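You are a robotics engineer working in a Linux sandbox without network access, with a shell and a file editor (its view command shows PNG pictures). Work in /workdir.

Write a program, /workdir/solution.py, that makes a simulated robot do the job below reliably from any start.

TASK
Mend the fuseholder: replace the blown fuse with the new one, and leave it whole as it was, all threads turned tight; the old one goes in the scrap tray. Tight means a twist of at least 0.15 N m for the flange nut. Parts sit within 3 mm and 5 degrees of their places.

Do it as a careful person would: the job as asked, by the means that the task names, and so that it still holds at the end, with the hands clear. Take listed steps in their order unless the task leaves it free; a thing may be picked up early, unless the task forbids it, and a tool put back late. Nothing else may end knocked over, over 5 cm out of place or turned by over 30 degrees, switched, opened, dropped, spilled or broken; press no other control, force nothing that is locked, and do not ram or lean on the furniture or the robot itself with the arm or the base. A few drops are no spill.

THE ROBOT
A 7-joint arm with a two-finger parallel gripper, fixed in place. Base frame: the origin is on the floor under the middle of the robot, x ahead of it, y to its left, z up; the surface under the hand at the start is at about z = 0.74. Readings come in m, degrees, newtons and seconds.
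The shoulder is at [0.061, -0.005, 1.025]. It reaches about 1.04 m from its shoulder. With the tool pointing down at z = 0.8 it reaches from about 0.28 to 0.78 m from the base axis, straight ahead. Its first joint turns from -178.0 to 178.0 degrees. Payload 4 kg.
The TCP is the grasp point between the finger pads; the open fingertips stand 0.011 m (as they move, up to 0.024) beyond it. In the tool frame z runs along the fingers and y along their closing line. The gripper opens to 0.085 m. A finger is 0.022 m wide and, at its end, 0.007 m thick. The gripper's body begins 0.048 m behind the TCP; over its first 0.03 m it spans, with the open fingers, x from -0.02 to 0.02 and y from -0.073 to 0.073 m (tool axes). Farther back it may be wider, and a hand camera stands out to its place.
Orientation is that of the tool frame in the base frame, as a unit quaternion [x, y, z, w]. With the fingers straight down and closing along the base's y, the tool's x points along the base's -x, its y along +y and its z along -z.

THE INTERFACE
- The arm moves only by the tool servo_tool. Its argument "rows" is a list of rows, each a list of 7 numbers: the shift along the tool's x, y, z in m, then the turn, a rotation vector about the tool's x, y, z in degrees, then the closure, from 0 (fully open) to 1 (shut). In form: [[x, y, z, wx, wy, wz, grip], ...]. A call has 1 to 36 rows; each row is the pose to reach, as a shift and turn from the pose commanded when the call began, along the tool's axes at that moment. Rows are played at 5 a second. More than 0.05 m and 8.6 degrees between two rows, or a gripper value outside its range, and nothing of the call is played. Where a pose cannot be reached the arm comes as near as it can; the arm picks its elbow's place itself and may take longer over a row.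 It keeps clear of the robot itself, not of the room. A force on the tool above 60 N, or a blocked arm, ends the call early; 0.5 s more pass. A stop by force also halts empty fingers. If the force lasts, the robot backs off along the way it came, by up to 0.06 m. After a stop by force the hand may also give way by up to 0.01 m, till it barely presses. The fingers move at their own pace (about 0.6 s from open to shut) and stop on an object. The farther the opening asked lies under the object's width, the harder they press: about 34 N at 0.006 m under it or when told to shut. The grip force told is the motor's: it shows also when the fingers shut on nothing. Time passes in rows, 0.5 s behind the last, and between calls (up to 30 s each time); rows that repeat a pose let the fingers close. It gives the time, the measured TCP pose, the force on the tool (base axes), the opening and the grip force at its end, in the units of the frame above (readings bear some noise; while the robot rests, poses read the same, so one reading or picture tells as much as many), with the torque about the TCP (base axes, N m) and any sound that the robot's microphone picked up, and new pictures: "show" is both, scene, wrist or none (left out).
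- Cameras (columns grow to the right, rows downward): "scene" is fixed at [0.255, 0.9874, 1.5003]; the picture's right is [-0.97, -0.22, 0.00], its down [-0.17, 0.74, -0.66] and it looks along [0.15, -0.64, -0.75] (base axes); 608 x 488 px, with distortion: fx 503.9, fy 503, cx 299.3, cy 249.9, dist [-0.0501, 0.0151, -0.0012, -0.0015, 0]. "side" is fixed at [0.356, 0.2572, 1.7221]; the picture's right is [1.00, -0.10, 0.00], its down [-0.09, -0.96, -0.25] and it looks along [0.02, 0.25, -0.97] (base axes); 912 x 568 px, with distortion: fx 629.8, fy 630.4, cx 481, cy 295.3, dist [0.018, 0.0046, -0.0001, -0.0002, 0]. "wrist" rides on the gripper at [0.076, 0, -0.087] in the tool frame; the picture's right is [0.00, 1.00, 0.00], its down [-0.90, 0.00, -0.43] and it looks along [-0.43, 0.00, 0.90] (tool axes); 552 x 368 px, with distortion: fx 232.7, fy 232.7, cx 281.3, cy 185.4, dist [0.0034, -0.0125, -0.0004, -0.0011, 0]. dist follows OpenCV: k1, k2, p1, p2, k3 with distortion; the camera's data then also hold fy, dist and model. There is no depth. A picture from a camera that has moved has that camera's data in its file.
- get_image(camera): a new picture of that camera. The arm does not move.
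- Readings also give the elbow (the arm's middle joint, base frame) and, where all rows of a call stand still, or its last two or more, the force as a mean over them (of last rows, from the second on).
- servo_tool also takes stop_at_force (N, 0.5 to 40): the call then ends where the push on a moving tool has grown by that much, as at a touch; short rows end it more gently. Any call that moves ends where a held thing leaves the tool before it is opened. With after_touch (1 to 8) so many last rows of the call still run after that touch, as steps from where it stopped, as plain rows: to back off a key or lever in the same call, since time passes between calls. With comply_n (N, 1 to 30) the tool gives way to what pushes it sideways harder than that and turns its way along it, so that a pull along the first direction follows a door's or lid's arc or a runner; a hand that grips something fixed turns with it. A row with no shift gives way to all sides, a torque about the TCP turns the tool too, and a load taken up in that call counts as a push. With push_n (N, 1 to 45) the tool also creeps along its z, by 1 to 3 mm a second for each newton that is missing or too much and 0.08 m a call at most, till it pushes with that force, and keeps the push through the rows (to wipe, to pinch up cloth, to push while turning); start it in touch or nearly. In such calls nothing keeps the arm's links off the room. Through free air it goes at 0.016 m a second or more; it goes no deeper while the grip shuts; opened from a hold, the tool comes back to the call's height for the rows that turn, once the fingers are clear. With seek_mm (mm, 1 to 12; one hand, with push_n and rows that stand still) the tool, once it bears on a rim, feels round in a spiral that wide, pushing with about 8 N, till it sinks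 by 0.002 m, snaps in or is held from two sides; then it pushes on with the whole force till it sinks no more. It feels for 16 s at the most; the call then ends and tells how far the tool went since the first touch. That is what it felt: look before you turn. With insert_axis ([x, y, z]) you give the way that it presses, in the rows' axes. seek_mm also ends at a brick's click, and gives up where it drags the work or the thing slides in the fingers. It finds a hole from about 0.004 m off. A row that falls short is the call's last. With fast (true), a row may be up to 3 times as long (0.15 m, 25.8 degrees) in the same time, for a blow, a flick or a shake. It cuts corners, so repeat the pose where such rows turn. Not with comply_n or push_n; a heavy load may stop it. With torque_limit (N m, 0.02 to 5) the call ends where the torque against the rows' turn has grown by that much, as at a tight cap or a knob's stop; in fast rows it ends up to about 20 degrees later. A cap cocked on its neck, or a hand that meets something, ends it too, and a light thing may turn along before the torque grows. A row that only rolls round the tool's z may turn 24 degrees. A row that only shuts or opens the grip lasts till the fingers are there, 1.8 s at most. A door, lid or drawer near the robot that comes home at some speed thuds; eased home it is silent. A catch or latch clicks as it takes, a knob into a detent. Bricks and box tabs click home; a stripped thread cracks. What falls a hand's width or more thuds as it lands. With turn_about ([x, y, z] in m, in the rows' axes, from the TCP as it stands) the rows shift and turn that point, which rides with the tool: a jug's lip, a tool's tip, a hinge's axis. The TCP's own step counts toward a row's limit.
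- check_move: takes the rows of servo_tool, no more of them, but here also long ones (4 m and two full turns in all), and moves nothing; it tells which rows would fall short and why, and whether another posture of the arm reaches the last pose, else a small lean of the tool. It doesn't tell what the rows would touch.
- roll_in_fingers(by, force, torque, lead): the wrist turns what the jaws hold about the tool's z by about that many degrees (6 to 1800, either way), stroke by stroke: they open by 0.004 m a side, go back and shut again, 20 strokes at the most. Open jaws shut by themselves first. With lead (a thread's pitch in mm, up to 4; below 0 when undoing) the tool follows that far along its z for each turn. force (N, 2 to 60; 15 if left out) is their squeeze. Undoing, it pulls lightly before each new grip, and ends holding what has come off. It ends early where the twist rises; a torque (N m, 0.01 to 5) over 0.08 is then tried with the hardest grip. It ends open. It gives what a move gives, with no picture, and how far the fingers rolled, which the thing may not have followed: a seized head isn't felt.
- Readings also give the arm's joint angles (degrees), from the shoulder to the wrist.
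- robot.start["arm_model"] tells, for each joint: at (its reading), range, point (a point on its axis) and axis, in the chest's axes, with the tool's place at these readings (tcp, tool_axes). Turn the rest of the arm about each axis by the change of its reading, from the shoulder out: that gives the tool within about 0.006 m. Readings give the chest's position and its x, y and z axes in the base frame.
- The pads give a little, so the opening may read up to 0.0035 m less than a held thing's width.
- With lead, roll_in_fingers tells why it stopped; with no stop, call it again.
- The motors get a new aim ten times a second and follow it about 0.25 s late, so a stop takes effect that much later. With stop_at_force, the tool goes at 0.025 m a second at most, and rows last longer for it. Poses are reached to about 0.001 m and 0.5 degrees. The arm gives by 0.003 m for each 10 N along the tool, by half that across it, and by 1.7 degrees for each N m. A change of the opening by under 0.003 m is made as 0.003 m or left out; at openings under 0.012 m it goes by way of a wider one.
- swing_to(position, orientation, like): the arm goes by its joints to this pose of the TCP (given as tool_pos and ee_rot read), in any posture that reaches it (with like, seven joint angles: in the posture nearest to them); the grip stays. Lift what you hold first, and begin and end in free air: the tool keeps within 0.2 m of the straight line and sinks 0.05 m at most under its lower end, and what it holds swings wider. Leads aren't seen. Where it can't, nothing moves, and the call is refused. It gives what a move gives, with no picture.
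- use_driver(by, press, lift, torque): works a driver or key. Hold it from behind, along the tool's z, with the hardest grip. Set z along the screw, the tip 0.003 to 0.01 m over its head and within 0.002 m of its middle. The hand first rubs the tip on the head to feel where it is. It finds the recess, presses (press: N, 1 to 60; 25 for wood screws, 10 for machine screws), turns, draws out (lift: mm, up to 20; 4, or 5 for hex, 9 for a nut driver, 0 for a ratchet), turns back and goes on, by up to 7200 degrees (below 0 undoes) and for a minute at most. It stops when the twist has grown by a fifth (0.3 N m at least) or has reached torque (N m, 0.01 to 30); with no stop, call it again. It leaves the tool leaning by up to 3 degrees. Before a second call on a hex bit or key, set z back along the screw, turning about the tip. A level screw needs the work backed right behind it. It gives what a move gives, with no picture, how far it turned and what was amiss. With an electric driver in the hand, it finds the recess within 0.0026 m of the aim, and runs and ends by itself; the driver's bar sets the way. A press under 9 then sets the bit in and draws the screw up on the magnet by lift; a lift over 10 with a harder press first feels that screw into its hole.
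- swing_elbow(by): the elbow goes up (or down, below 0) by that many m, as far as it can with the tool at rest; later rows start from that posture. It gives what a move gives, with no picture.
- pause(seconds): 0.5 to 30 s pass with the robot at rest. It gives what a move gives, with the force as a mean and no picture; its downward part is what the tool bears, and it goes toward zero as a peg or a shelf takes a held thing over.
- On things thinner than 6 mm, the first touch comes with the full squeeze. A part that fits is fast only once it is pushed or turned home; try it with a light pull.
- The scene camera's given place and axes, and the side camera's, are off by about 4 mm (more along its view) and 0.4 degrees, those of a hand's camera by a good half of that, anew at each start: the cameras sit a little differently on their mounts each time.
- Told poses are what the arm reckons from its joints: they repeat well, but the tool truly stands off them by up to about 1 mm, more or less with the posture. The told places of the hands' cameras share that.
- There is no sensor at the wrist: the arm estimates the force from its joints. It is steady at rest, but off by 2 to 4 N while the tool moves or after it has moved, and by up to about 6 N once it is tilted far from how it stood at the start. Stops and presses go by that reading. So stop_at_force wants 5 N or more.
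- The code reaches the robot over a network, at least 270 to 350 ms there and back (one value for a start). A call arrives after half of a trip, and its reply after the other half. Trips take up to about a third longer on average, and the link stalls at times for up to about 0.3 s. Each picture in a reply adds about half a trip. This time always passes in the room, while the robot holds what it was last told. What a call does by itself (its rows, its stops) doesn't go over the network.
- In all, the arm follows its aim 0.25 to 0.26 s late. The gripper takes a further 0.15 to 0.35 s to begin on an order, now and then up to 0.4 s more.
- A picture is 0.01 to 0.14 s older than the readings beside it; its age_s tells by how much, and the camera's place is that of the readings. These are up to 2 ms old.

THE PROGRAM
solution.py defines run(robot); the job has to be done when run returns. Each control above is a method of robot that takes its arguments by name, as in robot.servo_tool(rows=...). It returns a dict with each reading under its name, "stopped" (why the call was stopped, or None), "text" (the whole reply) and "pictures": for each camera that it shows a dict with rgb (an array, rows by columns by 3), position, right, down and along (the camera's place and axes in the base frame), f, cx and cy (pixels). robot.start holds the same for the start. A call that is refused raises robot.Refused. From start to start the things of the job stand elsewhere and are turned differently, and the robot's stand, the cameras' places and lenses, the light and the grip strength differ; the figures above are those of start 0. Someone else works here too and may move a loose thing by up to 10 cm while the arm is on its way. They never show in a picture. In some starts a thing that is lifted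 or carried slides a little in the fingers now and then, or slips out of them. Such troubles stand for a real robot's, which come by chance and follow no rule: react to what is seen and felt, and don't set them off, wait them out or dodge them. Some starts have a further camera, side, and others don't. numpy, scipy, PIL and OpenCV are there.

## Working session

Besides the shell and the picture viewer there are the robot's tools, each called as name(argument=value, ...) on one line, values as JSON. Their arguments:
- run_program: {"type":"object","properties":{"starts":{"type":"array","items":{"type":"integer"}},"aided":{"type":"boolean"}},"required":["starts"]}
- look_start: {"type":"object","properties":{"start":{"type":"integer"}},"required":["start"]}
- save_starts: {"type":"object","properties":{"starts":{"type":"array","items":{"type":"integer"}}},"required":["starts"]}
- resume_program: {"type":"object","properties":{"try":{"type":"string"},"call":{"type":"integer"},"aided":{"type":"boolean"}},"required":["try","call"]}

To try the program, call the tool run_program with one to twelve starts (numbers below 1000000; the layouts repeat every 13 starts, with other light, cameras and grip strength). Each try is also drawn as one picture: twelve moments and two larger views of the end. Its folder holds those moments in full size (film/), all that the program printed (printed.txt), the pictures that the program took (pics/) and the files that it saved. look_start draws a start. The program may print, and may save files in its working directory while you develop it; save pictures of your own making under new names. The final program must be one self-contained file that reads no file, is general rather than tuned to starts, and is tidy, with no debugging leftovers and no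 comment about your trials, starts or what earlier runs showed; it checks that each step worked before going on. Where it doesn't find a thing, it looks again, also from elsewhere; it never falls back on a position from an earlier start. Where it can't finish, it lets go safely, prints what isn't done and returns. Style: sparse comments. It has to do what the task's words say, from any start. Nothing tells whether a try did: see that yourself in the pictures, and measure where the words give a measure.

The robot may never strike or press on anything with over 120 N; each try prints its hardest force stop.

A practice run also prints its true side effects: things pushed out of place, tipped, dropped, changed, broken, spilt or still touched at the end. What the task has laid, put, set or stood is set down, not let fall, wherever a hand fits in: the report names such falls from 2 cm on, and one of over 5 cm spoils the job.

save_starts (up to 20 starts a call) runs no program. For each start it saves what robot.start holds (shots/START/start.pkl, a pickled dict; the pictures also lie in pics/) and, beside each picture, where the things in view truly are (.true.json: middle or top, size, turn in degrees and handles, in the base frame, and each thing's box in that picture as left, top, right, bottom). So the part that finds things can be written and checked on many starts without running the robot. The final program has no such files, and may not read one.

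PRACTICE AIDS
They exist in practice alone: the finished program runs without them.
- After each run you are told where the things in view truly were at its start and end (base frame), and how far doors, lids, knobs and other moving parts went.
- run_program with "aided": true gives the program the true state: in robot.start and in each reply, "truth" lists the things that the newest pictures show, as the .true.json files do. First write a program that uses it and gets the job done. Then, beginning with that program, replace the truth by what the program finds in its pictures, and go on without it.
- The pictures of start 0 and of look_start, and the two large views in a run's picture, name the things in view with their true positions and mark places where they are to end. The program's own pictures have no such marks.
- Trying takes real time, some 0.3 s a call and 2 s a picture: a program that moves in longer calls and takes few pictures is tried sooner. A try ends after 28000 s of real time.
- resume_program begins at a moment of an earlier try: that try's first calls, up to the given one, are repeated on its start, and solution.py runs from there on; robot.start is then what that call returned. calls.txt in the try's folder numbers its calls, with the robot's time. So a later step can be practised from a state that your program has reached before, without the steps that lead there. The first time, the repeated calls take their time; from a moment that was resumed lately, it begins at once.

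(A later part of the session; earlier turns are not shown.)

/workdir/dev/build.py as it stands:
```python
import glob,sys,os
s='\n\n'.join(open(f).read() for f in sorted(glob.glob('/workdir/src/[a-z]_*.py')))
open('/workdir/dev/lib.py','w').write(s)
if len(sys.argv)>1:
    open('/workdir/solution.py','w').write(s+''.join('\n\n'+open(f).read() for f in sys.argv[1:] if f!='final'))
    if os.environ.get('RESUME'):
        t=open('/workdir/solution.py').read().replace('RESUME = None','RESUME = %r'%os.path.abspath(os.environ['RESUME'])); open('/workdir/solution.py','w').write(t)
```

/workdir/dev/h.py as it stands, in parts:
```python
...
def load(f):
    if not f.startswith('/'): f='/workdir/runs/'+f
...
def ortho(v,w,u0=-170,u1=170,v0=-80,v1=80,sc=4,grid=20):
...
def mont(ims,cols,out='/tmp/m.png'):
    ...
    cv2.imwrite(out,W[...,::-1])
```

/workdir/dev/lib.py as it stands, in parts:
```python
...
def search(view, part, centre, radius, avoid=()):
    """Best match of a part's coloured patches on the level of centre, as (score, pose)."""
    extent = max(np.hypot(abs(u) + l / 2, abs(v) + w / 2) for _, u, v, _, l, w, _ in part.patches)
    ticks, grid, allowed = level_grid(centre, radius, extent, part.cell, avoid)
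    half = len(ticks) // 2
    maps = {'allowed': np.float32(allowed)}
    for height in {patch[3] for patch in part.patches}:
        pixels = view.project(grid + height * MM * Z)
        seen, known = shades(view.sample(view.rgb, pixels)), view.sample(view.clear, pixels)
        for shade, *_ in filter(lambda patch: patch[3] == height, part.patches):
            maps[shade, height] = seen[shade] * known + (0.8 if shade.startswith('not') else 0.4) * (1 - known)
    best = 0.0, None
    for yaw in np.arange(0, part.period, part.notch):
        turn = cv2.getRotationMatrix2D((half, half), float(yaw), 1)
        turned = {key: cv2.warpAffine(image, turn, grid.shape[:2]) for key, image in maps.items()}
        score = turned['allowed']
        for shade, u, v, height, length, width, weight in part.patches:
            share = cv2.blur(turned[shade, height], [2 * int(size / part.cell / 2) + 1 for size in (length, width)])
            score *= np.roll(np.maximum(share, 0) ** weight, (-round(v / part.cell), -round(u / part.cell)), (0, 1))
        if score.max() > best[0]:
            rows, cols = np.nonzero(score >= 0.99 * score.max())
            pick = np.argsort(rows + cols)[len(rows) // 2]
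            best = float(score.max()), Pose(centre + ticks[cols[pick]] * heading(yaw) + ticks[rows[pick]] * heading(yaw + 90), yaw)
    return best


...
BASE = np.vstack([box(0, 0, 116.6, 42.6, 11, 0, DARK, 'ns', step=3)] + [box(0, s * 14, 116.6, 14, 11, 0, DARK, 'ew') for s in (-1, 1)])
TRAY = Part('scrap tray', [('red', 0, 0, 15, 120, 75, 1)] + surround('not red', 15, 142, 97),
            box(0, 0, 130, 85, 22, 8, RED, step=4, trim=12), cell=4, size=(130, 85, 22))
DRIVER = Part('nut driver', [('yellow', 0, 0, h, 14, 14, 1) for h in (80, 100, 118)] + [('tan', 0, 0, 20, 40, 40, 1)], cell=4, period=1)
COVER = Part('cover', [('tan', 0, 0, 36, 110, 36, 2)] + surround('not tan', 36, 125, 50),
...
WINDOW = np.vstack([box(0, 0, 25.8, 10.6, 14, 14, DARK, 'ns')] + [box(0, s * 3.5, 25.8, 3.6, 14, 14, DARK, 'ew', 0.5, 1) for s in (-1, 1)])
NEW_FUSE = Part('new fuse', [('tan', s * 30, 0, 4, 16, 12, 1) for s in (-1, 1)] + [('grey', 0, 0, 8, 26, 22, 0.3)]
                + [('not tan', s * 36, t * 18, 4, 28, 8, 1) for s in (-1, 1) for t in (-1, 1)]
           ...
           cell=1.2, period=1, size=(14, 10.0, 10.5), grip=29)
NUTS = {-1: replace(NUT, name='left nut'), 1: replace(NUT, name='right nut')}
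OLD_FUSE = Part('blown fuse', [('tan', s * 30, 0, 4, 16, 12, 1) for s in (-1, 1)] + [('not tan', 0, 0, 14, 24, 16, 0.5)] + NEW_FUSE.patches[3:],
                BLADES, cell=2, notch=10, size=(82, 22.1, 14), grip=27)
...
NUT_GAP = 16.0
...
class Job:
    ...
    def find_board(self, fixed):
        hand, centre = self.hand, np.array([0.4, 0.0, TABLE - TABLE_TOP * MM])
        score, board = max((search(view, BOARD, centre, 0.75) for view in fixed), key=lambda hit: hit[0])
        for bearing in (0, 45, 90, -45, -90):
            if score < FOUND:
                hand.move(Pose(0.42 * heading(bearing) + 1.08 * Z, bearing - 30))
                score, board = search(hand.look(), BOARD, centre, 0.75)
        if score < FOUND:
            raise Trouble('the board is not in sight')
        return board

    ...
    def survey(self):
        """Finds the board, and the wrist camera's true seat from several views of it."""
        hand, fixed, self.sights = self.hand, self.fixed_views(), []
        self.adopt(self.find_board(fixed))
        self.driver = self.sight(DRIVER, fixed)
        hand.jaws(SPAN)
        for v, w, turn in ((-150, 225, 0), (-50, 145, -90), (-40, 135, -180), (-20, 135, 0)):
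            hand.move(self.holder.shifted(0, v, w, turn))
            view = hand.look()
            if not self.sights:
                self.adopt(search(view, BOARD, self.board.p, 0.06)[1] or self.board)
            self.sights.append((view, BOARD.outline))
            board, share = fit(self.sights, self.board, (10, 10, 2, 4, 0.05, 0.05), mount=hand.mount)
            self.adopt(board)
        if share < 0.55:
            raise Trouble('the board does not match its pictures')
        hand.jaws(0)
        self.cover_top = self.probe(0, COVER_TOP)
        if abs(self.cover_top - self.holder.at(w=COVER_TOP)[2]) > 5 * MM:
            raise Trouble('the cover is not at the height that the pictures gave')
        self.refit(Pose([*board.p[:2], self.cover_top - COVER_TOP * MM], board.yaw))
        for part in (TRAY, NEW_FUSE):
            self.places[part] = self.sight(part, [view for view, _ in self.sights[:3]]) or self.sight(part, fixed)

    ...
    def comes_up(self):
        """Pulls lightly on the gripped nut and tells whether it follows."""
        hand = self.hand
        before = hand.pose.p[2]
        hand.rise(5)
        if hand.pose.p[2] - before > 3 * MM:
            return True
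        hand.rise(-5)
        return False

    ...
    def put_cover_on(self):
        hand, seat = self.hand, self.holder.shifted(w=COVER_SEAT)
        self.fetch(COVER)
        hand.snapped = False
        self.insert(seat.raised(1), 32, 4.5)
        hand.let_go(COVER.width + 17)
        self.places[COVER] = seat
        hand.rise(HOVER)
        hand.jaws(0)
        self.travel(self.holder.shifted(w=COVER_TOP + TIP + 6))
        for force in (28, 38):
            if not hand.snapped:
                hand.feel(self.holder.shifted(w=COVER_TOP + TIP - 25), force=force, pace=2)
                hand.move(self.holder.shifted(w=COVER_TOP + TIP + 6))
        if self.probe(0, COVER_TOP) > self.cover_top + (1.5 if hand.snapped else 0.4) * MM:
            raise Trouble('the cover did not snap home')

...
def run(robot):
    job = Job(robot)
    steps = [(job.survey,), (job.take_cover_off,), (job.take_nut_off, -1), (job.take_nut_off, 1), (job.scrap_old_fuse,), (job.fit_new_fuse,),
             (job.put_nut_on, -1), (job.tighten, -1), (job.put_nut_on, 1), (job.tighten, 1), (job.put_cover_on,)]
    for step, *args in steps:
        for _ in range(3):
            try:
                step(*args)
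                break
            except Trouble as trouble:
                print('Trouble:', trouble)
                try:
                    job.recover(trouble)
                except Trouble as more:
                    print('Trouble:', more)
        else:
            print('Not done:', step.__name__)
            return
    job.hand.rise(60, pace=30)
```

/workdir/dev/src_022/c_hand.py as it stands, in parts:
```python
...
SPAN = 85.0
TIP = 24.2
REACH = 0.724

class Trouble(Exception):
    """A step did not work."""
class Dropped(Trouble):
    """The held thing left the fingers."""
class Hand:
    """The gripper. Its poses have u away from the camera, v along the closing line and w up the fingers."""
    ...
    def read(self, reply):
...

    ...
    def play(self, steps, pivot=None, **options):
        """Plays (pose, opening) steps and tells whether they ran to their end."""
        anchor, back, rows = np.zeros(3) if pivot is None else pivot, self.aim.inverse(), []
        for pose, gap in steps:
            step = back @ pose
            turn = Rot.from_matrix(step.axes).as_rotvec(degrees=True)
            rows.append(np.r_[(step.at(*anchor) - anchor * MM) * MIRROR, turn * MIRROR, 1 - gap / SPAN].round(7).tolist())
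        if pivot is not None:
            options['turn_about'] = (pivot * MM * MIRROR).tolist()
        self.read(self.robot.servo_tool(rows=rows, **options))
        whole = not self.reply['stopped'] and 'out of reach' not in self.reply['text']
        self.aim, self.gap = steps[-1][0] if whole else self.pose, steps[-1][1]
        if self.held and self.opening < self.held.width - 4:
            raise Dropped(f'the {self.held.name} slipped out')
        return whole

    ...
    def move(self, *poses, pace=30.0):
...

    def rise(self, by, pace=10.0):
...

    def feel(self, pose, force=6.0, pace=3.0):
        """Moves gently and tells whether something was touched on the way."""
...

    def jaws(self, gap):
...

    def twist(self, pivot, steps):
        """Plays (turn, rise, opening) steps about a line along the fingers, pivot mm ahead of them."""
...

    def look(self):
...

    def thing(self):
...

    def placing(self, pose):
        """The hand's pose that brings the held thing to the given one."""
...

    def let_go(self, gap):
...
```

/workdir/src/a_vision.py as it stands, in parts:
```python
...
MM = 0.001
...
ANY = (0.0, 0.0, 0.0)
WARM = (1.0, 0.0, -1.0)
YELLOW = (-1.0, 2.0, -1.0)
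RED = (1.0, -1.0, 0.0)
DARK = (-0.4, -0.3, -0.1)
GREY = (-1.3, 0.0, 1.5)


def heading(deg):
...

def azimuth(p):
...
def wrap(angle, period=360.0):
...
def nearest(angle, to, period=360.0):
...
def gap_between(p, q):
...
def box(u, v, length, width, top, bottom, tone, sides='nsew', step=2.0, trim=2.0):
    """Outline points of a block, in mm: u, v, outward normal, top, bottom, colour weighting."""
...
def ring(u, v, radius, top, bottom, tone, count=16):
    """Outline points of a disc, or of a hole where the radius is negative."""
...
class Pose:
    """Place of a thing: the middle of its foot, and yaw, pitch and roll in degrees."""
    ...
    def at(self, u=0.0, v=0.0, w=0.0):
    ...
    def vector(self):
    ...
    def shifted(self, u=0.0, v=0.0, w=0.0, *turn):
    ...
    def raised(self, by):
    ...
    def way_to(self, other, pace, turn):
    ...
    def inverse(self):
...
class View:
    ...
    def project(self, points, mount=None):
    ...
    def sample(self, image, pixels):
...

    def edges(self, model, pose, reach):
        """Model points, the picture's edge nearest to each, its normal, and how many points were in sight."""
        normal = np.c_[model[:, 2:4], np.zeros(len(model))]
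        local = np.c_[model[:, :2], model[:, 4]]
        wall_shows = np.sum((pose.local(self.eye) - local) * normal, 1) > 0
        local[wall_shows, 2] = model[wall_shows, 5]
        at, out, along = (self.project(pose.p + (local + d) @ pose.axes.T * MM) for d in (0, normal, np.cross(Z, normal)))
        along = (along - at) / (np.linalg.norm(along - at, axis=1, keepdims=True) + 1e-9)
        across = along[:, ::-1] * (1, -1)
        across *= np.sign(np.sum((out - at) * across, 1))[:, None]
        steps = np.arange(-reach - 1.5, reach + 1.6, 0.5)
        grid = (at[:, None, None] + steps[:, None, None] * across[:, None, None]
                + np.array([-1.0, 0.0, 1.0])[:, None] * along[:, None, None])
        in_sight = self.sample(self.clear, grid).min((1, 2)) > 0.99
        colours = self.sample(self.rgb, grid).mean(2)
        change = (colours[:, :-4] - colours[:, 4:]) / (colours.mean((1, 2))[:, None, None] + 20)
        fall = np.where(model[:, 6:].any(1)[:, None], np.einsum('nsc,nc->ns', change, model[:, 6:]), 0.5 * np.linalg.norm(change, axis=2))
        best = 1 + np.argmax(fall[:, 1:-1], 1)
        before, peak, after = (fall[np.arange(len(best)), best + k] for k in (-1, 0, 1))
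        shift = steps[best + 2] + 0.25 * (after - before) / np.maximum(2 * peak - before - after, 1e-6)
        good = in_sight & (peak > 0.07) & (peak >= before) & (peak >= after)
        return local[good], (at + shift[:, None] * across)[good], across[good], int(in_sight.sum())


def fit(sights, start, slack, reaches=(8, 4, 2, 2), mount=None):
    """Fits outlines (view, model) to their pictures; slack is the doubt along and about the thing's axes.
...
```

View /tmp/m.png

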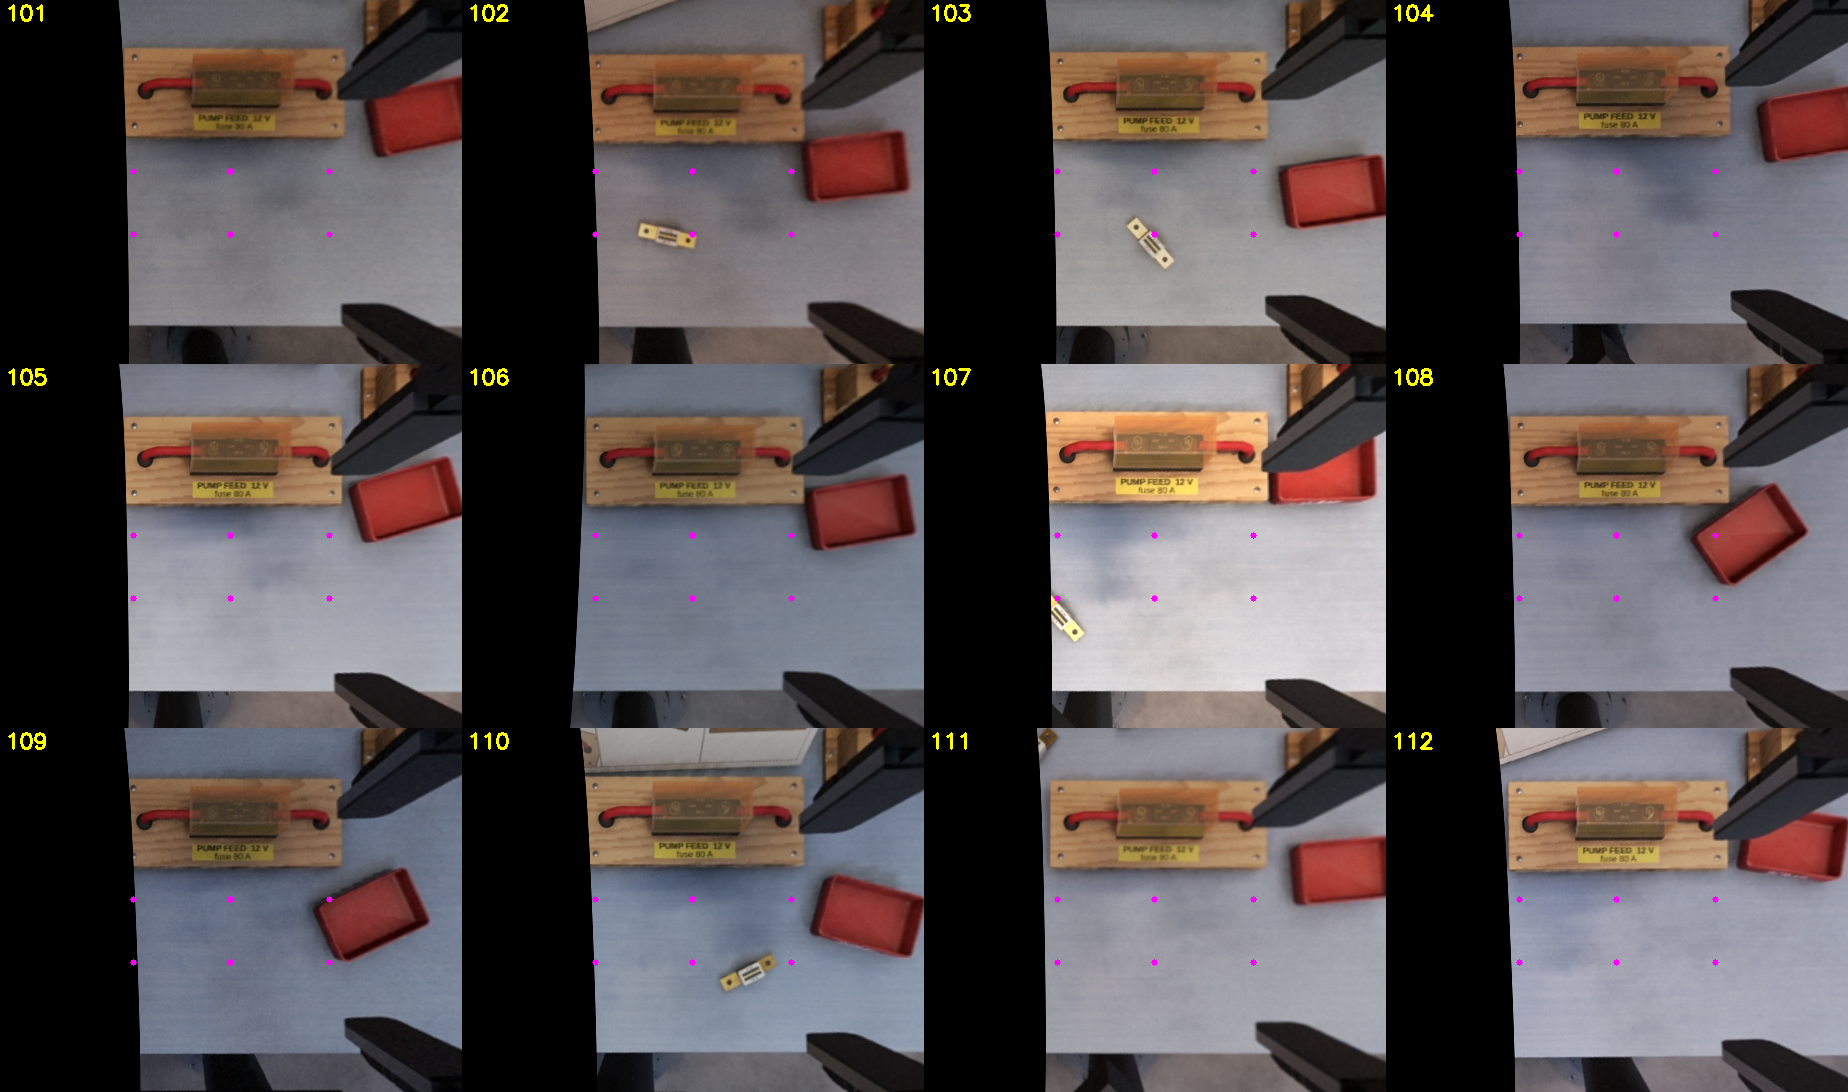

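```bash
cd /workdir && cat > src/b_parts.py <<'EOF'
def ramp(x, low, high):
    return np.clip((x - low) / (high - low), 0, 1)


def shades(rgb):
    r, g, b = np.moveaxis(np.log(rgb + 8), -1, 0)
    red, warm = ramp(r - g, 0.55, 0.75), ramp(r - b, 0.15, 0.35)
    tan = warm * (1 - red)
    return {'red': red, 'not red': 1 - red, 'tan': tan, 'not tan': 1 - tan,
            'grey': (1 - warm) * ramp(g, 3.2, 3.7), 'yellow': ramp(2 * g - r - b, 0.2, 0.4)}


def level_grid(centre, radius, extent, cell, possible):
    half = int((radius / MM + extent) / cell) + 1
    ticks = np.arange(-half, half + 1) * cell * MM
    grid = centre + np.dstack([*np.meshgrid(ticks, ticks), np.zeros((len(ticks),) * 2)])
    allowed = np.linalg.norm(grid - centre, axis=-1) <= radius
    if possible:
        allowed[allowed] = possible(grid[allowed])
    return ticks, grid, allowed


def match(views, part, centre, radius, possible=None):
    """Best match of a part's outline on the level of centre, as (score, pose)."""
    outline, cell = part.outline, part.cell / 2
    pad = int(np.hypot(*outline[:, :2].T).max() / cell) + 2
    _, grid, allowed = level_grid(centre, radius, pad * cell, cell, possible)
    best = 0.0, None
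    if not allowed.any():
        return best
    looks, which = np.unique(outline[:, [4, 6, 7, 8]], axis=0, return_inverse=True)
    slopes = [sum(view.slopes(grid + height * MM * Z, tone) for view in views) / len(views) for height, *tone in looks]
    for yaw in np.arange(0, part.period, part.notch / 2):
        place, normal = ((outline[:, k] + 1j * outline[:, k + 1]) * np.exp(1j * np.radians(yaw)) for k in (0, 2))
        rows, cols = np.int32(np.round([place.imag / cell, place.real / cell])) + pad
        kernels = np.zeros((len(looks), 2 * pad + 1, 2 * pad + 1), np.complex64)
        np.add.at(kernels, (which.ravel(), rows, cols), np.where(outline[:, 6:].any(1), normal, normal ** 2) / len(outline))
        score = allowed * sum(cv2.filter2D(half(slope), -1, half(kernel))
                              for slope, kernel in zip(slopes, kernels) for half in (np.real, np.imag))
        if score.max() > best[0]:
            best = float(score.max()), Pose(grid[np.unravel_index(np.argmax(score), score.shape)], yaw)
    return best


def search(view, part, centre, radius, possible=None):
    """Best match of a part's coloured patches on the level of centre, as (score, pose)."""
    extent = max(np.hypot(abs(u) + l / 2, abs(v) + w / 2) for _, u, v, _, l, w, _ in part.patches)
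    ticks, grid, allowed = level_grid(centre, radius, extent, part.cell, possible)
    half = len(ticks) // 2
    maps = {'allowed': np.float32(allowed)}
    for height in {patch[3] for patch in part.patches}:
        pixels = view.project(grid + height * MM * Z)
        seen, known = shades(view.sample(view.rgb, pixels)), view.sample(view.clear, pixels)
        for shade, *_ in filter(lambda patch: patch[3] == height, part.patches):
            maps[shade, height] = seen[shade] * known + (0.8 if shade.startswith('not') else 0.4) * (1 - known)
    best = 0.0, None
    for yaw in np.arange(0, part.period, part.notch):
        turn = cv2.getRotationMatrix2D((half, half), float(yaw), 1)
        turned = {key: cv2.warpAffine(image, turn, grid.shape[:2]) for key, image in maps.items()}
        score = turned['allowed']
        for shade, u, v, height, length, width, weight in part.patches:
            share = cv2.blur(turned[shade, height], [2 * int(size / part.cell / 2) + 1 for size in (length, width)])
            score *= np.roll(np.maximum(share, 0) ** weight, (-round(v / part.cell), -round(u / part.cell)), (0, 1))
        if score.max() > best[0]:
            rows, cols = np.nonzero(score >= 0.99 * score.max())
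            pick = np.argsort(rows + cols)[len(rows) // 2]
            place = centre + ticks[cols[pick]] * heading(yaw) + ticks[rows[pick]] * heading(yaw + 90)
            best = float(score.max()), Pose(place, yaw)
    return best


def surround(shade, height, length, width, band=8):
    return ([(shade, 0, s * (width + band) / 2, height, length, band, 1) for s in SIDES]
            + [(shade, s * (length + band) / 2, 0, height, band, width, 0.5) for s in SIDES])


@dataclass(eq=False)
class Part:
    """A thing's shape, in mm from the middle of its foot, and how it is handled."""
    name: str
    size: tuple
    outline: np.ndarray = None
    patches: list = ()      # shade, u, v, height, length, width, weight
    blocks: list = ()       # u, v, length, width, top
    cell: float = 3.0
    notch: float = 6.0
    period: float = 180.0
    grip: float = 0.0       # height of the TCP that takes it
    ahead: float = 0.0      # its offset along the pads
    seat: tuple = ()        # its pose on the holder
    lift: float = 0.0       # rise that clears the holder
    fallen: tuple = ()      # its shapes when knocked over, each to be turned toward -v

    @property
    def width(self):
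        return self.size[1]

    @property
    def round(self):
        return self.period == 1


SIDES = (-1, 1)
STUD = 31.0

# Heights over the board's top.
TABLE_TOP, TRAY_FLOOR, NUT_START, NUT_TOP, COVER_TOP = -15.0, -11.0, 29.4, 34.0, 46.0

BOARD = Part(
    'board', (299, 119, 0), cell=5, notch=4, period=360,
    outline=np.vstack([box(0, 0, 298.5, 119, 0, -14, WARM, step=5), box(0, -41, 110.2, 22.4, 0, 0, YELLOW, step=3)]),
    patches=[('tan', 0, s * 42, 0, 285, 24, 1) for s in SIDES] + [('yellow', 0, -41, 0, 100, 14, 0.5)]
    + surround('not tan', 0, 320, 140),
    blocks=[(0, 0, 299, 119, 0), (0, 0, 117, 43, NUT_TOP), (0, 0, 250, 11, 28)]
    + [(s * 120, 0, 20, 20, 3) for s in SIDES] + [(s * 137, t * 47, 8, 8, 2.5) for s in SIDES for t in SIDES])
BASE = np.vstack([box(0, 0, 116.6, 42.6, 11, 0, DARK, 'ns', step=3)] + [box(0, s * 14, 116.6, 14, 11, 0, DARK, 'ew') for s in SIDES])
TRAY = Part(
    'scrap tray', (130, 85, 22), cell=4, outline=box(0, 0, 130, 85, 22, 8, RED, step=4, trim=12),
    patches=[('red', 0, 0, 15, 120, 75, 1)] + surround('not red', 15, 142, 97),
    blocks=[(0, 0, 130, 85, 4)] + [(s * 62.5, 0, 5, 85, 22) for s in SIDES] + [(0, s * 40, 130, 5, 22) for s in SIDES])
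DRIVER = Part(
    'nut driver', (85, 85, 126), cell=4, period=1,
    patches=[('yellow', 0, 0, h, 14, 14, 1) for h in (80, 100, 118)] + [('tan', 0, 0, 20, 40, 40, 1)])

COVER = Part(
    'cover', (117, 43.3, 36), grip=32, seat=(0, 0, 10), lift=33,
    outline=np.vstack([box(0, 0, 116.5, 42.6, 36, 36, WARM, 'ns', step=3), box(0, 0, 116.5, 42.6, 36, 36, WARM, 'ew', step=1.5)]),
    patches=[('tan', 0, 0, 36, 110, 36, 2)] + surround('not tan', 36, 125, 50))


def fuse_outline(blade):
    return np.vstack([box(0, 0, 81.8, 18.6, blade, blade - 1.5, ANY, 'ew', step=1.5), box(0, 0, 29.6, 21.6, 14, 14, ANY)]
                     + [box(s * 28, 0, 26, 18.6, blade, blade - 1.5, ANY, 'ns') for s in SIDES]
                     + [ring(s * STUD, 0, -3.6, blade, blade - 1.5, ANY) for s in SIDES])


FUSE_ON_SIDE = Part(
    'fuse', (82, 14, 22), cell=2, notch=8, period=360, grip=36,
    outline=np.vstack([box(0, 0, 29.6, 13.6, 22, 22, ANY)] + [box(s * 28, -3.75, 26, 1.5, 20.3, 20.3, ANY, 'ns') for s in SIDES]))
FUSE_ON_BACK = Part('fuse', (82, 22.1, 14), fuse_outline(11.5), cell=2, notch=8, grip=31)
OLD_FUSE = Part(
    'blown fuse', (82, 22.1, 14), fuse_outline(4), cell=2, notch=8, grip=29, seat=(0, 0, 19), lift=22,
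    fallen=(FUSE_ON_SIDE, FUSE_ON_BACK))
NEW_FUSE = replace(
    OLD_FUSE, name='new fuse', grip=27,
    outline=np.vstack([OLD_FUSE.outline, box(0, 0, 25.8, 10.6, 14, 14, DARK, 'ns')]),
    patches=[('tan', s * 30, 0, 4, 16, 12, 1) for s in SIDES] + [('grey', 0, 0, 8, 26, 22, 0.3)]
    + [('not tan', s * 36, t * 18, 4, 28, 8, 1) for s in SIDES for t in SIDES]
    + [('not tan', s * 50, 0, 4, 8, 26, 1) for s in SIDES])

HOLE = ring(0, 0, 2.8, 10.5, 10.5, DARK, 30)
NUT_ON_SIDE = Part(
    'nut', (14, 11, 14), cell=1.2, notch=20, period=360, grip=30.5,
    outline=np.vstack([box(0, 1, 10.8, 9, 6.3, 6.3, ANY, 'ew', 1, 1), box(0, 1, 8, 10.5, 10.5, 0.5, ANY, 'n', 1, 1),
                       box(0, -3.2, 9, 1.5, 13.5, 0.5, ANY, 's', 1, 1), box(0, -3.2, 9, 1.5, 13.5, 13.5, ANY, 'n', 1, 1)]))
NUT_ON_BACK = Part('nut', (14, 14, 10.5), np.vstack([HOLE, ring(0, 0, 7, 10.5, 9, ANY, 24)]), cell=1.2, period=1, grip=29)
NUT = Part(
    'nut', (14, 10, 10.5), np.vstack([HOLE, ring(0, 0, 5.3, 10.5, 10.5, ANY, 12), ring(0, 0, 7, 1.5, 0, ANY, 12)]),
    cell=1.2, period=1, grip=29, lift=14, fallen=(NUT_ON_SIDE, NUT_ON_BACK))

# A nut is held near the pads' inner end, so that the fingers swing clear of the fuse's body.
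LEFT_NUT = replace(NUT, name='left nut', ahead=5, seat=(-STUD, 0, NUT_START, 30))
RIGHT_NUT = replace(NUT, name='right nut', ahead=-5, seat=(STUD, 0, NUT_START, 30))
EOF
python - <<'EOF'
p='/workdir/src/a_vision.py'; s=open(p).read()
s=s.replace("""    def edges(self, model, pose, reach):""","""    def slopes(self, grid, tone):
        \"\"\"Which way the tone falls over a level grid, as complex numbers; for ANY their angle is doubled.\"\"\"
        pixels = self.project(grid)
        colours = cv2.GaussianBlur(self.sample(self.rgb, pixels), (0, 0), 1.0)
        down, right = np.gradient(colours, axis=(0, 1)) / (colours.mean(-1, keepdims=True) + 20)
        fall = -(right + 1j * down)
        fall = fall @ tone if any(tone) else np.mean(fall ** 2, -1) / 0.03
        return np.complex64(fall / (np.abs(fall) + 0.03) * self.sample(self.clear, pixels))

    def edges(self, model, pose, reach):""")
s=s.replace("GREY = (-1.3, 0.0, 1.5)\n","")
open(p,'w').write(s)
p='/workdir/src/c_hand.py'; s=open(p).read()
s=s.replace("""        self.read(self.robot.servo_tool(rows=rows, **options))
""","""        try:
            self.read(self.robot.servo_tool(rows=rows, **options))
        except self.robot.Refused as refusal:
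            raise Trouble(f'a move was refused ({refusal})')
""")
s=s.replace("""            raise Dropped(f'the {self.held.name} slipped out')
""","""            name, self.held = self.held.name, None
            raise Dropped(f'the {name} slipped out')
""")
open(p,'w').write(s)
EOF
cat > src/d_job.py <<'EOF'
TABLE = 0.74
FOUND = 0.4
HOVER = 45.0
LEVELS = (TABLE_TOP, TRAY_FLOOR, 0.0, TABLE_TOP + COVER.size[2])
NUDGES = [(0, 0), (0, 0), (1.2, 0), (-1.2, 0), (0, 1.2), (0, -1.2), (2.4, 0), (-2.4, 0)]
LEAN = 50.0


class Bench:
    """Finding, taking and placing the things round the holder."""

    def __init__(self, robot):
        self.robot, self.hand = robot, Hand(robot)
        self.holder = self.carried = None
        self.places = {}

    def gaps(self, points, part):
        """The tops of all other things' blocks, and how far the points lie outside each, in mm."""
        tops, gaps = [], []
        for other, pose in self.places.items():
            if pose and other is not part:
                local = pose.local(points)[:, :2]
                for u, v, length, width, top in other.blocks or [(0, 0, *other.size)]:
                    out = np.abs(local - (u, v)) - (length / 2, width / 2)
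                    gaps.append(np.linalg.norm(np.maximum(out, 0), axis=1) + np.minimum(out.max(1), 0))
                    tops.append([self.holder.local(pose.p)[2] + top])
        return np.array(tops), np.array(gaps)

    def ground(self, points, part):
        tops, gaps = self.gaps(points, part)
        return np.where(gaps < 0, tops, TABLE_TOP).max(0)

    def clearance(self, points, part):
        """Least level distance from the points to anything that reaches up to them."""
        tops, gaps = self.gaps(np.array(points), part)
        return np.where(tops > self.holder.local(np.array(points))[:, 2] - 1, gaps, np.inf).min()

    def possible(self, part):
        """A test for places where the part can lie; the leaflet at the back is out, as its drawings look like parts."""
        def test(points):
            local = self.holder.local(points)
            return (np.abs(self.ground(points, part) - local[:, 2]) < 0.5) & (local[:, 1] < 160)
        return test

    def floor(self, p):
        """Lowest height at which the TCP passes over p."""
        hand, driver = self.hand, self.places.get(DRIVER)
        u, v, _ = np.abs(self.holder.local(p))
        if driver and gap_between(p, driver.p) < 100:
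            clear = 125
        elif not hand.held:
            clear = 60
        else:
            clear = 46 if np.hypot(max(u - 130, 0), max(v - 25, 0)) < 75 else 28
        return self.holder.p[2] + clear * MM + (-hand.hold.p[2] if hand.held else TIP * MM)

    def aloft(self, pose):
        return pose.raised(max(self.floor(pose.p) - pose.p[2], 0) / MM)

    def travel(self, goal):
        """Goes up, across and down to goal."""
        start, way = self.hand.aim, []
        if gap_between(start.p, goal.p) > 6 or abs(goal.yaw - start.yaw) > 6:
            way = map(self.aloft, [start, *start.way_to(goal, 25, 7)])
        self.hand.move(*way, goal)

    def lower(self, pose, pace=3.0):
        """Goes down to pose and tells whether something stopped the hand; a stop that doesn't repeat is no touch."""
        for _ in range(4):
            before = self.hand.pose.p[2]
            if not self.hand.feel(pose, pace=pace):
                return False
            if before - self.hand.pose.p[2] < 0.7 * MM:
                break
        return True

    def touch(self, top):
        """Brings the shut fingertips down on something whose top is about there."""
        self.hand.jaws(0)
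        self.travel(top.raised(TIP + 8))
        if not self.lower(top.raised(TIP - 10), pace=2):
            raise Trouble('nothing was there to touch')

    def room(self, pose):
        """How far the gripper's body and camera stay from the nut driver, in mm, up to what is plenty."""
        driver = self.places.get(DRIVER)
        bulges = ((-76, 0, 35), (0, -55, 25), (0, 0, 40), (0, 55, 25)) if driver else ()
        return min([gap_between(pose.at(u, v), driver.p) - radius - 17 for u, v, radius in bulges] + [35])

    def facing(self, pose, period=180):
        """The same pose, turned by whole periods to suit the wrist's range, the driver and a view from the side."""
        bearing = azimuth(pose.p)
        yaws = [yaw for yaw in pose.yaw + period * np.arange(-720 // period, 720 // period) if -338 < yaw - bearing < -22]
        return max((Pose(pose.p, yaw) for yaw in yaws), key=lambda p: self.room(p) - abs(p.yaw - bearing + 90) / 30)

    def fixed_views(self):
        names = [name for name in self.robot.start['pictures'] if name != 'wrist']
        return [View(self.robot.get_image(camera=name)['pictures'][name]) for name in names]

    def sight(self, part, views):
        """Where on the table these views show the part's colours best, if at all."""
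        hits = [search(view, part, self.holder.at(0, -80, TABLE_TOP), 0.5, self.possible(part)) for view in views]
        score, pose = max(hits, key=lambda hit: hit[0])
        return pose if score >= FOUND else None

    def spot(self, views, part, near, radius):
        """The shape in which the part lies and its pose, from near views, or (None, None)."""
        hits = [(*match(views, shape, self.holder.at(near[0], near[1], level), radius, self.possible(part)), shape)
                for shape in (part, *part.fallen) for level in LEVELS]
        score, rough, shape = max(hits, key=lambda hit: hit[0])
        if score < 0.3:
            return None, None
        slack = (5, 5, 0.2, 0.01 if shape.round else 6, 0.05, 0.05)
        pose, share = fit([(view, shape.outline) for view in views], rough, slack, (3, 2, 2))
        return (shape, Pose([*pose.p[:2], rough.p[2]], pose.yaw)) if share > 0.5 else (None, None)

    def seek(self, part):
        """Looks for a part from three sides, round its last place first and then elsewhere."""
        last = [self.holder.local(self.places[part].p)[:2]] if self.places[part] else []
        for u, v in last + [(-130, -130), (130, -130)]:
            views = []
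            for turn in (-180, -90, 0):
                self.travel(self.aloft(self.holder.shifted(u, min(v, 0), 0, turn)))
                views.append(self.hand.look())
            shape, pose = self.spot(views, part, (u, v), 0.15)
            if shape is None and part.patches:
                shape, pose = part, self.sight(part, views) or self.sight(part, self.fixed_views())
            if pose:
                return shape, pose
        raise Trouble(f'the {part.name} is not in sight')

    def locate(self, part, height):
        """Looks from close above until the part is found at rest under the hand; gives its shape and pose."""
        period = 60 if part.round else 180
        self.places[part] = self.places[part] or self.seek(part)[1]
        for _ in range(6):
            guess = self.facing(self.places[part], period)
            self.travel(guess.shifted(-part.ahead, 0, height))
            shape, seen = self.spot([self.hand.look()], part, self.holder.local(guess.p), 0.03)
            if shape is part:
                settled = gap_between(seen.p, guess.p) < 5 and (part.round or abs(wrap(seen.yaw - guess.yaw, 180)) < 6)
            else:
                shape, seen = self.seek(part)
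                settled = gap_between(seen.p, guess.p) < 10
            self.places[part] = Pose(seen.p, guess.yaw) if shape.round else seen
            if settled:
                return shape, self.places[part]
        raise Trouble(f'the {part.name} could not be located')

    def hemmed_in(self, part, shape, pose):
        """Whether the open fingers would meet anything beside the part."""
        reach = shape.width / 2 + 6
        tips = [pose.shifted(0, 0, shape.grip - TIP, turn).at(u - shape.ahead, side * (reach + v))
                for turn in ((0, 24, 48) if shape.round else (0,)) for u in (-11, 0, 11) for side in SIDES for v in (0, 9)]
        return self.clearance(tips, part) < 1.5

    def drag(self, part, shape, pose):
        """Slides a part into the open with the fingertips on its top."""
        level = self.holder.local(pose.p)[2]

        def merit(bearing):
            way = pose.p + 3 * MM * Z + np.outer((12, 25, 35), heading(bearing)) * MM
            return min(self.clearance(way[1:2], part), 60) - 100 * np.any(np.abs(self.ground(way, part) - level) > 1)

        away = max(range(0, 360, 20), key=merit)
        self.touch(self.facing(Pose(pose.p + 3 * MM * heading(away), away + 90)).raised(shape.size[2]))
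        start = self.hand.pose.raised(-2.5)
        self.hand.move(start, Pose(start.p + 25 * MM * heading(away), start.yaw), pace=4)
        self.hand.rise(20)
        self.places[part] = Pose(pose.p + 21 * MM * heading(away), pose.yaw)

    def grasp(self, shape, pose):
        """Takes the thing that lies under the open hand."""
        hand = self.hand
        grip = pose.shifted(-shape.ahead, 0, shape.grip)
        self.travel(grip.raised(HOVER))
        if self.lower(grip, pace=5):
            raise Trouble(f'the fingers met something beside the {shape.name}')
        hand.jaws(0)
        for _ in range(4):
            if shape.round and 0.6 < hand.opening - shape.width < 2:
                hand.twist(shape.ahead, [(0, 0, NUT_GAP), (12, 0, NUT_GAP), (12, 0, NUT_GAP), (12, 0, 0)])
        hold = hand.pose.inverse() @ pose
        if not -1.5 < hand.opening - shape.width < (0.6 if shape.round else 1.8) or abs(hold.p[1]) > 5 * MM:
            raise Trouble(f'the {shape.name} was not gripped squarely')
        hand.held, hand.hold = shape, Pose(hold.p * (1, 0, 1), 0, hold.pitch)

    def turn_over(self, part, side):
        """Leans the held part past its balance, toward the robot, and eases it down on its next face."""
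        hand, width = self.hand, self.hand.held.width
        spot = self.parking(part, lean=110).shifted(0, 0, 0, 90 * side - 90)
        leant = hand.placing(spot.shifted(0, 0, width / 2 * np.sin(np.radians(LEAN)), 0, 0, side * LEAN))
        self.travel(hand.placing(spot).raised(HOVER))
        hand.move(leant.raised(HOVER), leant.raised(14))
        self.lower(leant.raised(-6))
        hand.rise(2.5)
        hand.let_go(width + 8)
        self.places[part] = spot.shifted(0, -side * 8)
        hand.move(hand.aim.shifted(w=30), pace=5)
        hand.move(hand.aim.raised(25), spot.raised(part.grip + HOVER))

    def seat(self, part):
        return self.holder.shifted(*part.seat)

    def fetch(self, part):
        """Takes a part straight up off the holder, or from wherever and however it lies."""
        hand, self.carried = self.hand, part
        if part not in self.places:
            hand.jaws(part.width + (6 if part.round else 16))
            self.places[part] = self.seat(part)
            self.grasp(part, self.seat(part))
            return hand.rise(part.lift, pace=4)
        for _ in range(8):
            hand.jaws(part.width + 12)
            shape, lie = self.locate(part, part.grip + HOVER)
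            pose = self.facing(lie, 60 if shape.round else 180)
            if self.hemmed_in(part, shape, pose):
                self.drag(part, shape, pose)
                continue
            if shape is not part:
                hand.jaws(shape.width + 12)
            self.grasp(shape, pose)
            hand.rise(15, pace=5)
            if shape is part:
                return self.check_hold()
            self.turn_over(part, 1 if abs(wrap(pose.yaw - lie.yaw)) < 90 else -1)
        raise Trouble(f'the {part.name} could not be taken')

    def check_hold(self):
        """Looks whether the held part has slid in the fingers."""
        hand, part = self.hand, self.hand.held
        if part.round:
            return
        view = hand.look()
        view.clear[:] = 1
        believed = hand.thing()
        seen, share = fit([(view, part.outline)], believed, (3, 0.2, 3, 0.2, 4, 0.2), (6, 4, 2, 2))
        slide = (believed.inverse() @ seen).vector()
        if share > 0.45 and (abs(slide[0]) > 1.2 or abs(slide[2]) > 2 or abs(slide[4]) > 2.5):
            hand.hold = hand.pose.inverse() @ seen

    def parking(self, part, lean=0):
        """A place on the table with room all round the part, and for a hand that leans toward the robot."""
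        length, width, _ = part.size

        def merit(spot):
            edge = [spot.at(u * length / 2, v) for u in (-1, -0.5, 0, 0.5, 1) for v in np.linspace(width / 2, -width / 2 - lean, 5)]
            return min(self.clearance(edge, part), 60 if part.round or lean else 40) - gap_between(spot.p, self.seat(part).p) / 10

        return max((self.holder.shifted(u, v, TABLE_TOP) for u in range(-180, 181, 20) for v in range(-120, -221, -20)), key=merit)

    def set_down(self, pose):
        """Lowers the held part until it rests at pose, and lets go of it."""
        hand, shape = self.hand, self.hand.held
        self.travel(hand.placing(pose).raised(14))
        if not self.lower(hand.placing(pose).raised(-8)) or hand.thing().p[2] - pose.p[2] > 9 * MM:
            raise Trouble(f'the {shape.name} found no rest')
        hand.let_go(shape.width + 13)
        self.places[self.carried] = pose
        hand.rise(HOVER)

    def insert(self, part, slack):
        """Takes a part and lowers it on to its seat; slack tells seated from caught."""
        hand, seat = self.hand, self.seat(part)
        self.fetch(part)
        self.travel(hand.placing(seat).raised(part.lift))
        for nudge in NUDGES:
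            self.check_hold()
            target = hand.placing(seat.shifted(*nudge))
            hand.move(target.raised(part.lift - 2))
            if self.lower(target.raised(-8), pace=2) and hand.thing().p[2] - seat.p[2] < slack * MM:
                return
            hand.rise(part.lift - (hand.thing().p[2] - seat.p[2]) / MM)
        raise Trouble(f'the {part.name} did not go on')

    def leave(self, part, gap):
        """Lets go of a part that sits on the holder."""
        self.hand.let_go(gap)
        del self.places[part]

    def recover(self, trouble):
        """Brings the hand up and empty after a trouble."""
        hand, part = self.hand, self.carried
        if isinstance(trouble, Dropped):
            under = hand.thing()
            u, v, _ = self.holder.local(under.p)
            self.places[part] = Pose(self.holder.at(u, v, self.ground(under.p[None], part)[0]), under.yaw)
            if gap_between(under.p, self.seat(part).p) < 4:
                del self.places[part]
        elif hand.held:
            hand.rise(part.lift)
            return self.set_down(self.parking(part))
        hand.jaws(min(max(hand.gap, hand.opening + 6), SPAN))
        hand.rise(30)
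EOF
cat > src/e_job.py <<'EOF'
LOW_GRIP = 53.8
THREAD = 36


class Job(Bench):
    def __init__(self, robot):
        super().__init__(robot)
        self.board = self.cover_top = None
        self.sights = []
        self.flats = {LEFT_NUT: 0, RIGHT_NUT: 0}    # how far each nut on its thread is from tight, in sixths of a turn

    def find_board(self, fixed):
        hand, centre = self.hand, np.array([0.4, 0.0, TABLE - TABLE_TOP * MM])
        score, board = max((search(view, BOARD, centre, 0.75) for view in fixed), key=lambda hit: hit[0])
        for bearing in (0, 45, 90, -45, -90):
            if score < FOUND:
                hand.move(Pose(0.42 * heading(bearing) + 1.08 * Z, bearing - 30))
                score, board = search(hand.look(), BOARD, centre, 0.75)
        if score < FOUND:
            raise Trouble('the board is not in sight')
        return board

    def adopt(self, board):
        self.board = board
        self.holder = self.places[BOARD] = Pose(board.p, nearest(board.yaw, azimuth(board.p) - 90, 180))

    def refit(self, board):
        fitted, _ = fit(self.sights, board, (3, 3, 0.05, 1, 0.05, 0.05), (3, 2), self.hand.mount)
        self.adopt(Pose([*fitted.p[:2], board.p[2]], fitted.yaw))

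    def probe(self, u, height):
        """Height of the holder's top at u, by touch."""
        self.touch(self.holder.shifted(u, 0, height))
        top = self.hand.pose.p[2] - TIP * MM
        self.hand.rise(12)
        return top

    def survey(self):
        """Finds the board, and the wrist camera's true seat from several views of it."""
        hand, fixed, self.sights = self.hand, self.fixed_views(), []
        self.adopt(self.find_board(fixed))
        self.places[DRIVER] = self.sight(DRIVER, fixed)
        hand.jaws(SPAN)
        for v, w, turn in ((-150, 225, 0), (-50, 145, -90), (-40, 135, -180), (-20, 135, 0)):
            hand.move(self.holder.shifted(0, v, w, turn))
            view = hand.look()
            if not self.sights:
                self.adopt(search(view, BOARD, self.board.p, 0.06)[1] or self.board)
            self.sights.append((view, BOARD.outline))
            board, share = fit(self.sights, self.board, (10, 10, 2, 4, 0.05, 0.05), mount=hand.mount)
            self.adopt(board)
        if share < 0.55:
            raise Trouble('the board does not match its pictures')
        self.cover_top = self.probe(0, COVER_TOP)
        if abs(self.cover_top - self.holder.at(w=COVER_TOP)[2]) > 5 * MM:
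            raise Trouble('the cover is not at the height that the pictures gave')
        self.refit(Pose([*board.p[:2], self.cover_top - COVER_TOP * MM], board.yaw))
        for part in (TRAY, NEW_FUSE):
            self.places[part] = self.sight(part, [view for view, _ in self.sights[:3]]) or self.sight(part, fixed)

    def take_cover_off(self):
        self.fetch(COVER)
        self.set_down(self.parking(COVER))
        self.hand.jaws(SPAN)
        for v, turn in ((-30, -90), (0, 0)):
            self.travel(self.holder.shifted(0, v, 85, turn))
            self.sights.append((self.hand.look(), np.vstack([BOARD.outline, BASE])))
        self.refit(self.board)

    def grip_height(self, flats):
        return np.interp(flats, (2, THREAD - 1), (LOW_GRIP, NUT_START + NUT.grip))

    def nut_grip(self, nut, turn):
        return self.holder.shifted(nut.seat[0], 0, self.grip_height(self.flats[nut]), turn).shifted(-nut.ahead)

    def reach_nut(self, nut, turn):
        grip = self.nut_grip(nut, turn)
        self.hand.jaws(NUT_GAP)
        self.travel(grip.raised(18))
        if self.lower(grip, pace=4) and self.hand.pose.p[2] - grip.p[2] > 1.5 * MM:
            raise Trouble(f'the fingers did not get down beside the {nut.name}')

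    def strokes(self, nut, way):
        """Turns the nut by three flats, one at a time; the fingers have no room for more beside the fuse."""
        heights = self.grip_height(self.flats[nut] + way * np.arange(4))
        steps, rises = [], heights - heights[0]
        for start, end in zip(rises, rises[1:]):
            steps += [(0, start, 0)] + [(way * turn, end, 0) for turn in (20, 40, 60, 60)]
            steps += [(way * turn, end, NUT_GAP) for turn in (60, 40, 20, 0, 0)]
        self.hand.twist(nut.ahead, steps)
        self.flats[nut] += 3 * way

    def comes_up(self):
        """Pulls lightly on the gripped nut and tells whether it follows."""
        hand = self.hand
        before = hand.pose.p[2]
        hand.rise(5)
        if hand.pose.p[2] - before > 3 * MM:
            return True
        hand.rise(-5)
        return False

    def unscrew(self, nut):
        hand = self.hand
        self.reach_nut(nut, -30)
        while self.flats[nut] < THREAD - 6:
            self.strokes(nut, 1)
        for _ in range(20):
            hand.twist(nut.ahead, [(turn, 0, 0) for turn in (0, 20, 40, 60)])
            if abs(hand.opening - nut.width) > 2:
                raise Trouble(f'the {nut.name} is not between the fingers')
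            if self.comes_up():
                del self.flats[nut]
                self.carried, hand.held, hand.hold = nut, nut, Pose(np.array([nut.ahead, 0, -nut.grip]) * MM)
                return hand.rise(8, pace=4)
            hand.twist(nut.ahead, [(turn, 0, NUT_GAP) for turn in (0, -20, -40, -60)])
        raise Trouble(f'the {nut.name} does not come off')

    def take_nut_off(self, nut):
        if nut in self.flats:
            self.unscrew(nut)
        else:
            self.fetch(nut)
        self.set_down(self.parking(nut))

    def scrap_old_fuse(self):
        self.locate(TRAY, 130)
        self.fetch(OLD_FUSE)
        tray = self.facing(self.locate(TRAY, 90)[1])
        spots = [tray.shifted(0, v, TRAY_FLOOR - TABLE_TOP, turn) for v in (0, -8, 8) for turn in (0, -15, 15)]
        self.set_down(max(spots, key=self.room))
        _, tray = self.locate(TRAY, 90)
        if np.any(np.abs(tray.local(self.places[OLD_FUSE].p)[:2]) > 18):
            raise Trouble('the blown fuse is not in the tray')

    def fit_new_fuse(self):
        self.insert(NEW_FUSE, 6)
        self.leave(NEW_FUSE, NEW_FUSE.width + 13)
        self.hand.rise(HOVER)

    def start_nut(self, nut):
        hand = self.hand
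        self.insert(nut, 2.5)
        hand.twist(nut.ahead, [(turn, -2.5, 0) for turn in (0, -20, -40, -60, -60)] + [(-60, 0, 0)])
        if self.comes_up():
            raise Trouble(f'the thread of the {nut.name} did not take')
        self.leave(nut, NUT_GAP)
        self.flats[nut] = THREAD - 1

    def wedges(self, nut):
        """Turns the nut by a flat and tells whether it wedged the squeezing fingers apart, their greatest twist."""
        hand, turned = self.hand, 0
        hand.jaws(0)
        square = min(hand.opening, nut.width + 0.2)
        while True:
            square = min(square, hand.opening)
            spread = hand.opening - square
            if abs(square - nut.width) > 2:
                raise Trouble(f'the {nut.name} is not between the fingers')
            if spread > 0.75 and turned:
                return True
            if turned >= (75 if spread > 0.3 else 60):
                break
            step = 5 if spread > 0.3 else min(15, 60 - turned)
            hand.twist(nut.ahead, [(-step, 0, 0)])
            turned += step
        hand.twist(nut.ahead, [(turn, 0, NUT_GAP) for turn in (0, 20, 40, 60)])
        return False

    def tighten(self, nut):
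        hand = self.hand
        self.reach_nut(nut, 30)
        while self.flats[nut] > 6:
            self.strokes(nut, -1)
        self.flats[nut] = 0
        if not any(self.wedges(nut) for _ in range(15)):
            raise Trouble(f'the {nut.name} does not come tight')
        hand.jaws(NUT_GAP)
        hand.rise(25)
        if self.probe(nut.seat[0], NUT_TOP) > self.holder.at(w=NUT_TOP + 1.5)[2]:
            raise Trouble(f'the {nut.name} is stiff but not down')

    def put_cover_on(self):
        hand, above = self.hand, self.holder.shifted(w=COVER_TOP + TIP + 6)
        self.insert(COVER, 5.5)
        hand.snapped = False
        self.leave(COVER, COVER.width + 17)
        hand.rise(HOVER)
        hand.jaws(0)
        self.travel(above)
        for force in (28, 38):
            if not hand.snapped:
                hand.feel(above.raised(-30), force=force, pace=2)
                hand.move(above)
        if self.probe(0, COVER_TOP) > self.cover_top + (1.5 if hand.snapped else 0.4) * MM:
            raise Trouble('the cover did not snap home')

    def attempt(self, step, *args):
        """Tries a step again and again, and tells whether it worked; the last round only clears up."""
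        trouble = None
        for left in range(6, -1, -1):
            try:
                if trouble:
                    self.recover(trouble)
                if left:
                    step(*args)
                    return True
            except Trouble as new:
                trouble = new
                print('Trouble:', trouble)
        return False


def run(robot):
    job = Job(robot)
    steps = [('find the fuseholder', job.survey),
             ('take the cover off', job.take_cover_off),
             ('take the left nut off', job.take_nut_off, LEFT_NUT),
             ('take the right nut off', job.take_nut_off, RIGHT_NUT),
             ('put the blown fuse in the scrap tray', job.scrap_old_fuse),
             ('fit the new fuse', job.fit_new_fuse),
             ('start the left nut', job.start_nut, LEFT_NUT),
             ('tighten the left nut', job.tighten, LEFT_NUT),
             ('start the right nut', job.start_nut, RIGHT_NUT),
             ('tighten the right nut', job.tighten, RIGHT_NUT),
             ('put the cover on', job.put_cover_on),
             ('lift the hand clear', job.hand.rise, 60)]
    while steps and job.attempt(*steps[0][1:]):
        steps.pop(0)
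    print('Not done: ' + '; '.join(name for name, *_ in steps) if steps else 'The fuseholder is mended.')
EOF
sed -i 's/^REACH = 0.724/REACH = 0.724\nNUT_GAP = 16.0/' src/c_hand.py; python dev/build.py; python - <<'EOF'
import sys; sys.path.insert(0,'/workdir/dev')
from h import *
v=load('022_start103/v003.pkl'); v.holder=load('022_start103/v008.pkl').holder
a=ortho(v,0,-160,160,-70,70,sc=5,grid=10)
v=load('022_start108/v018.pkl'); b=ortho(v,0,-160,160,-70,70,sc=5,grid=10)
mont([a,b],1)
EOF
```

```text
(no output)
```

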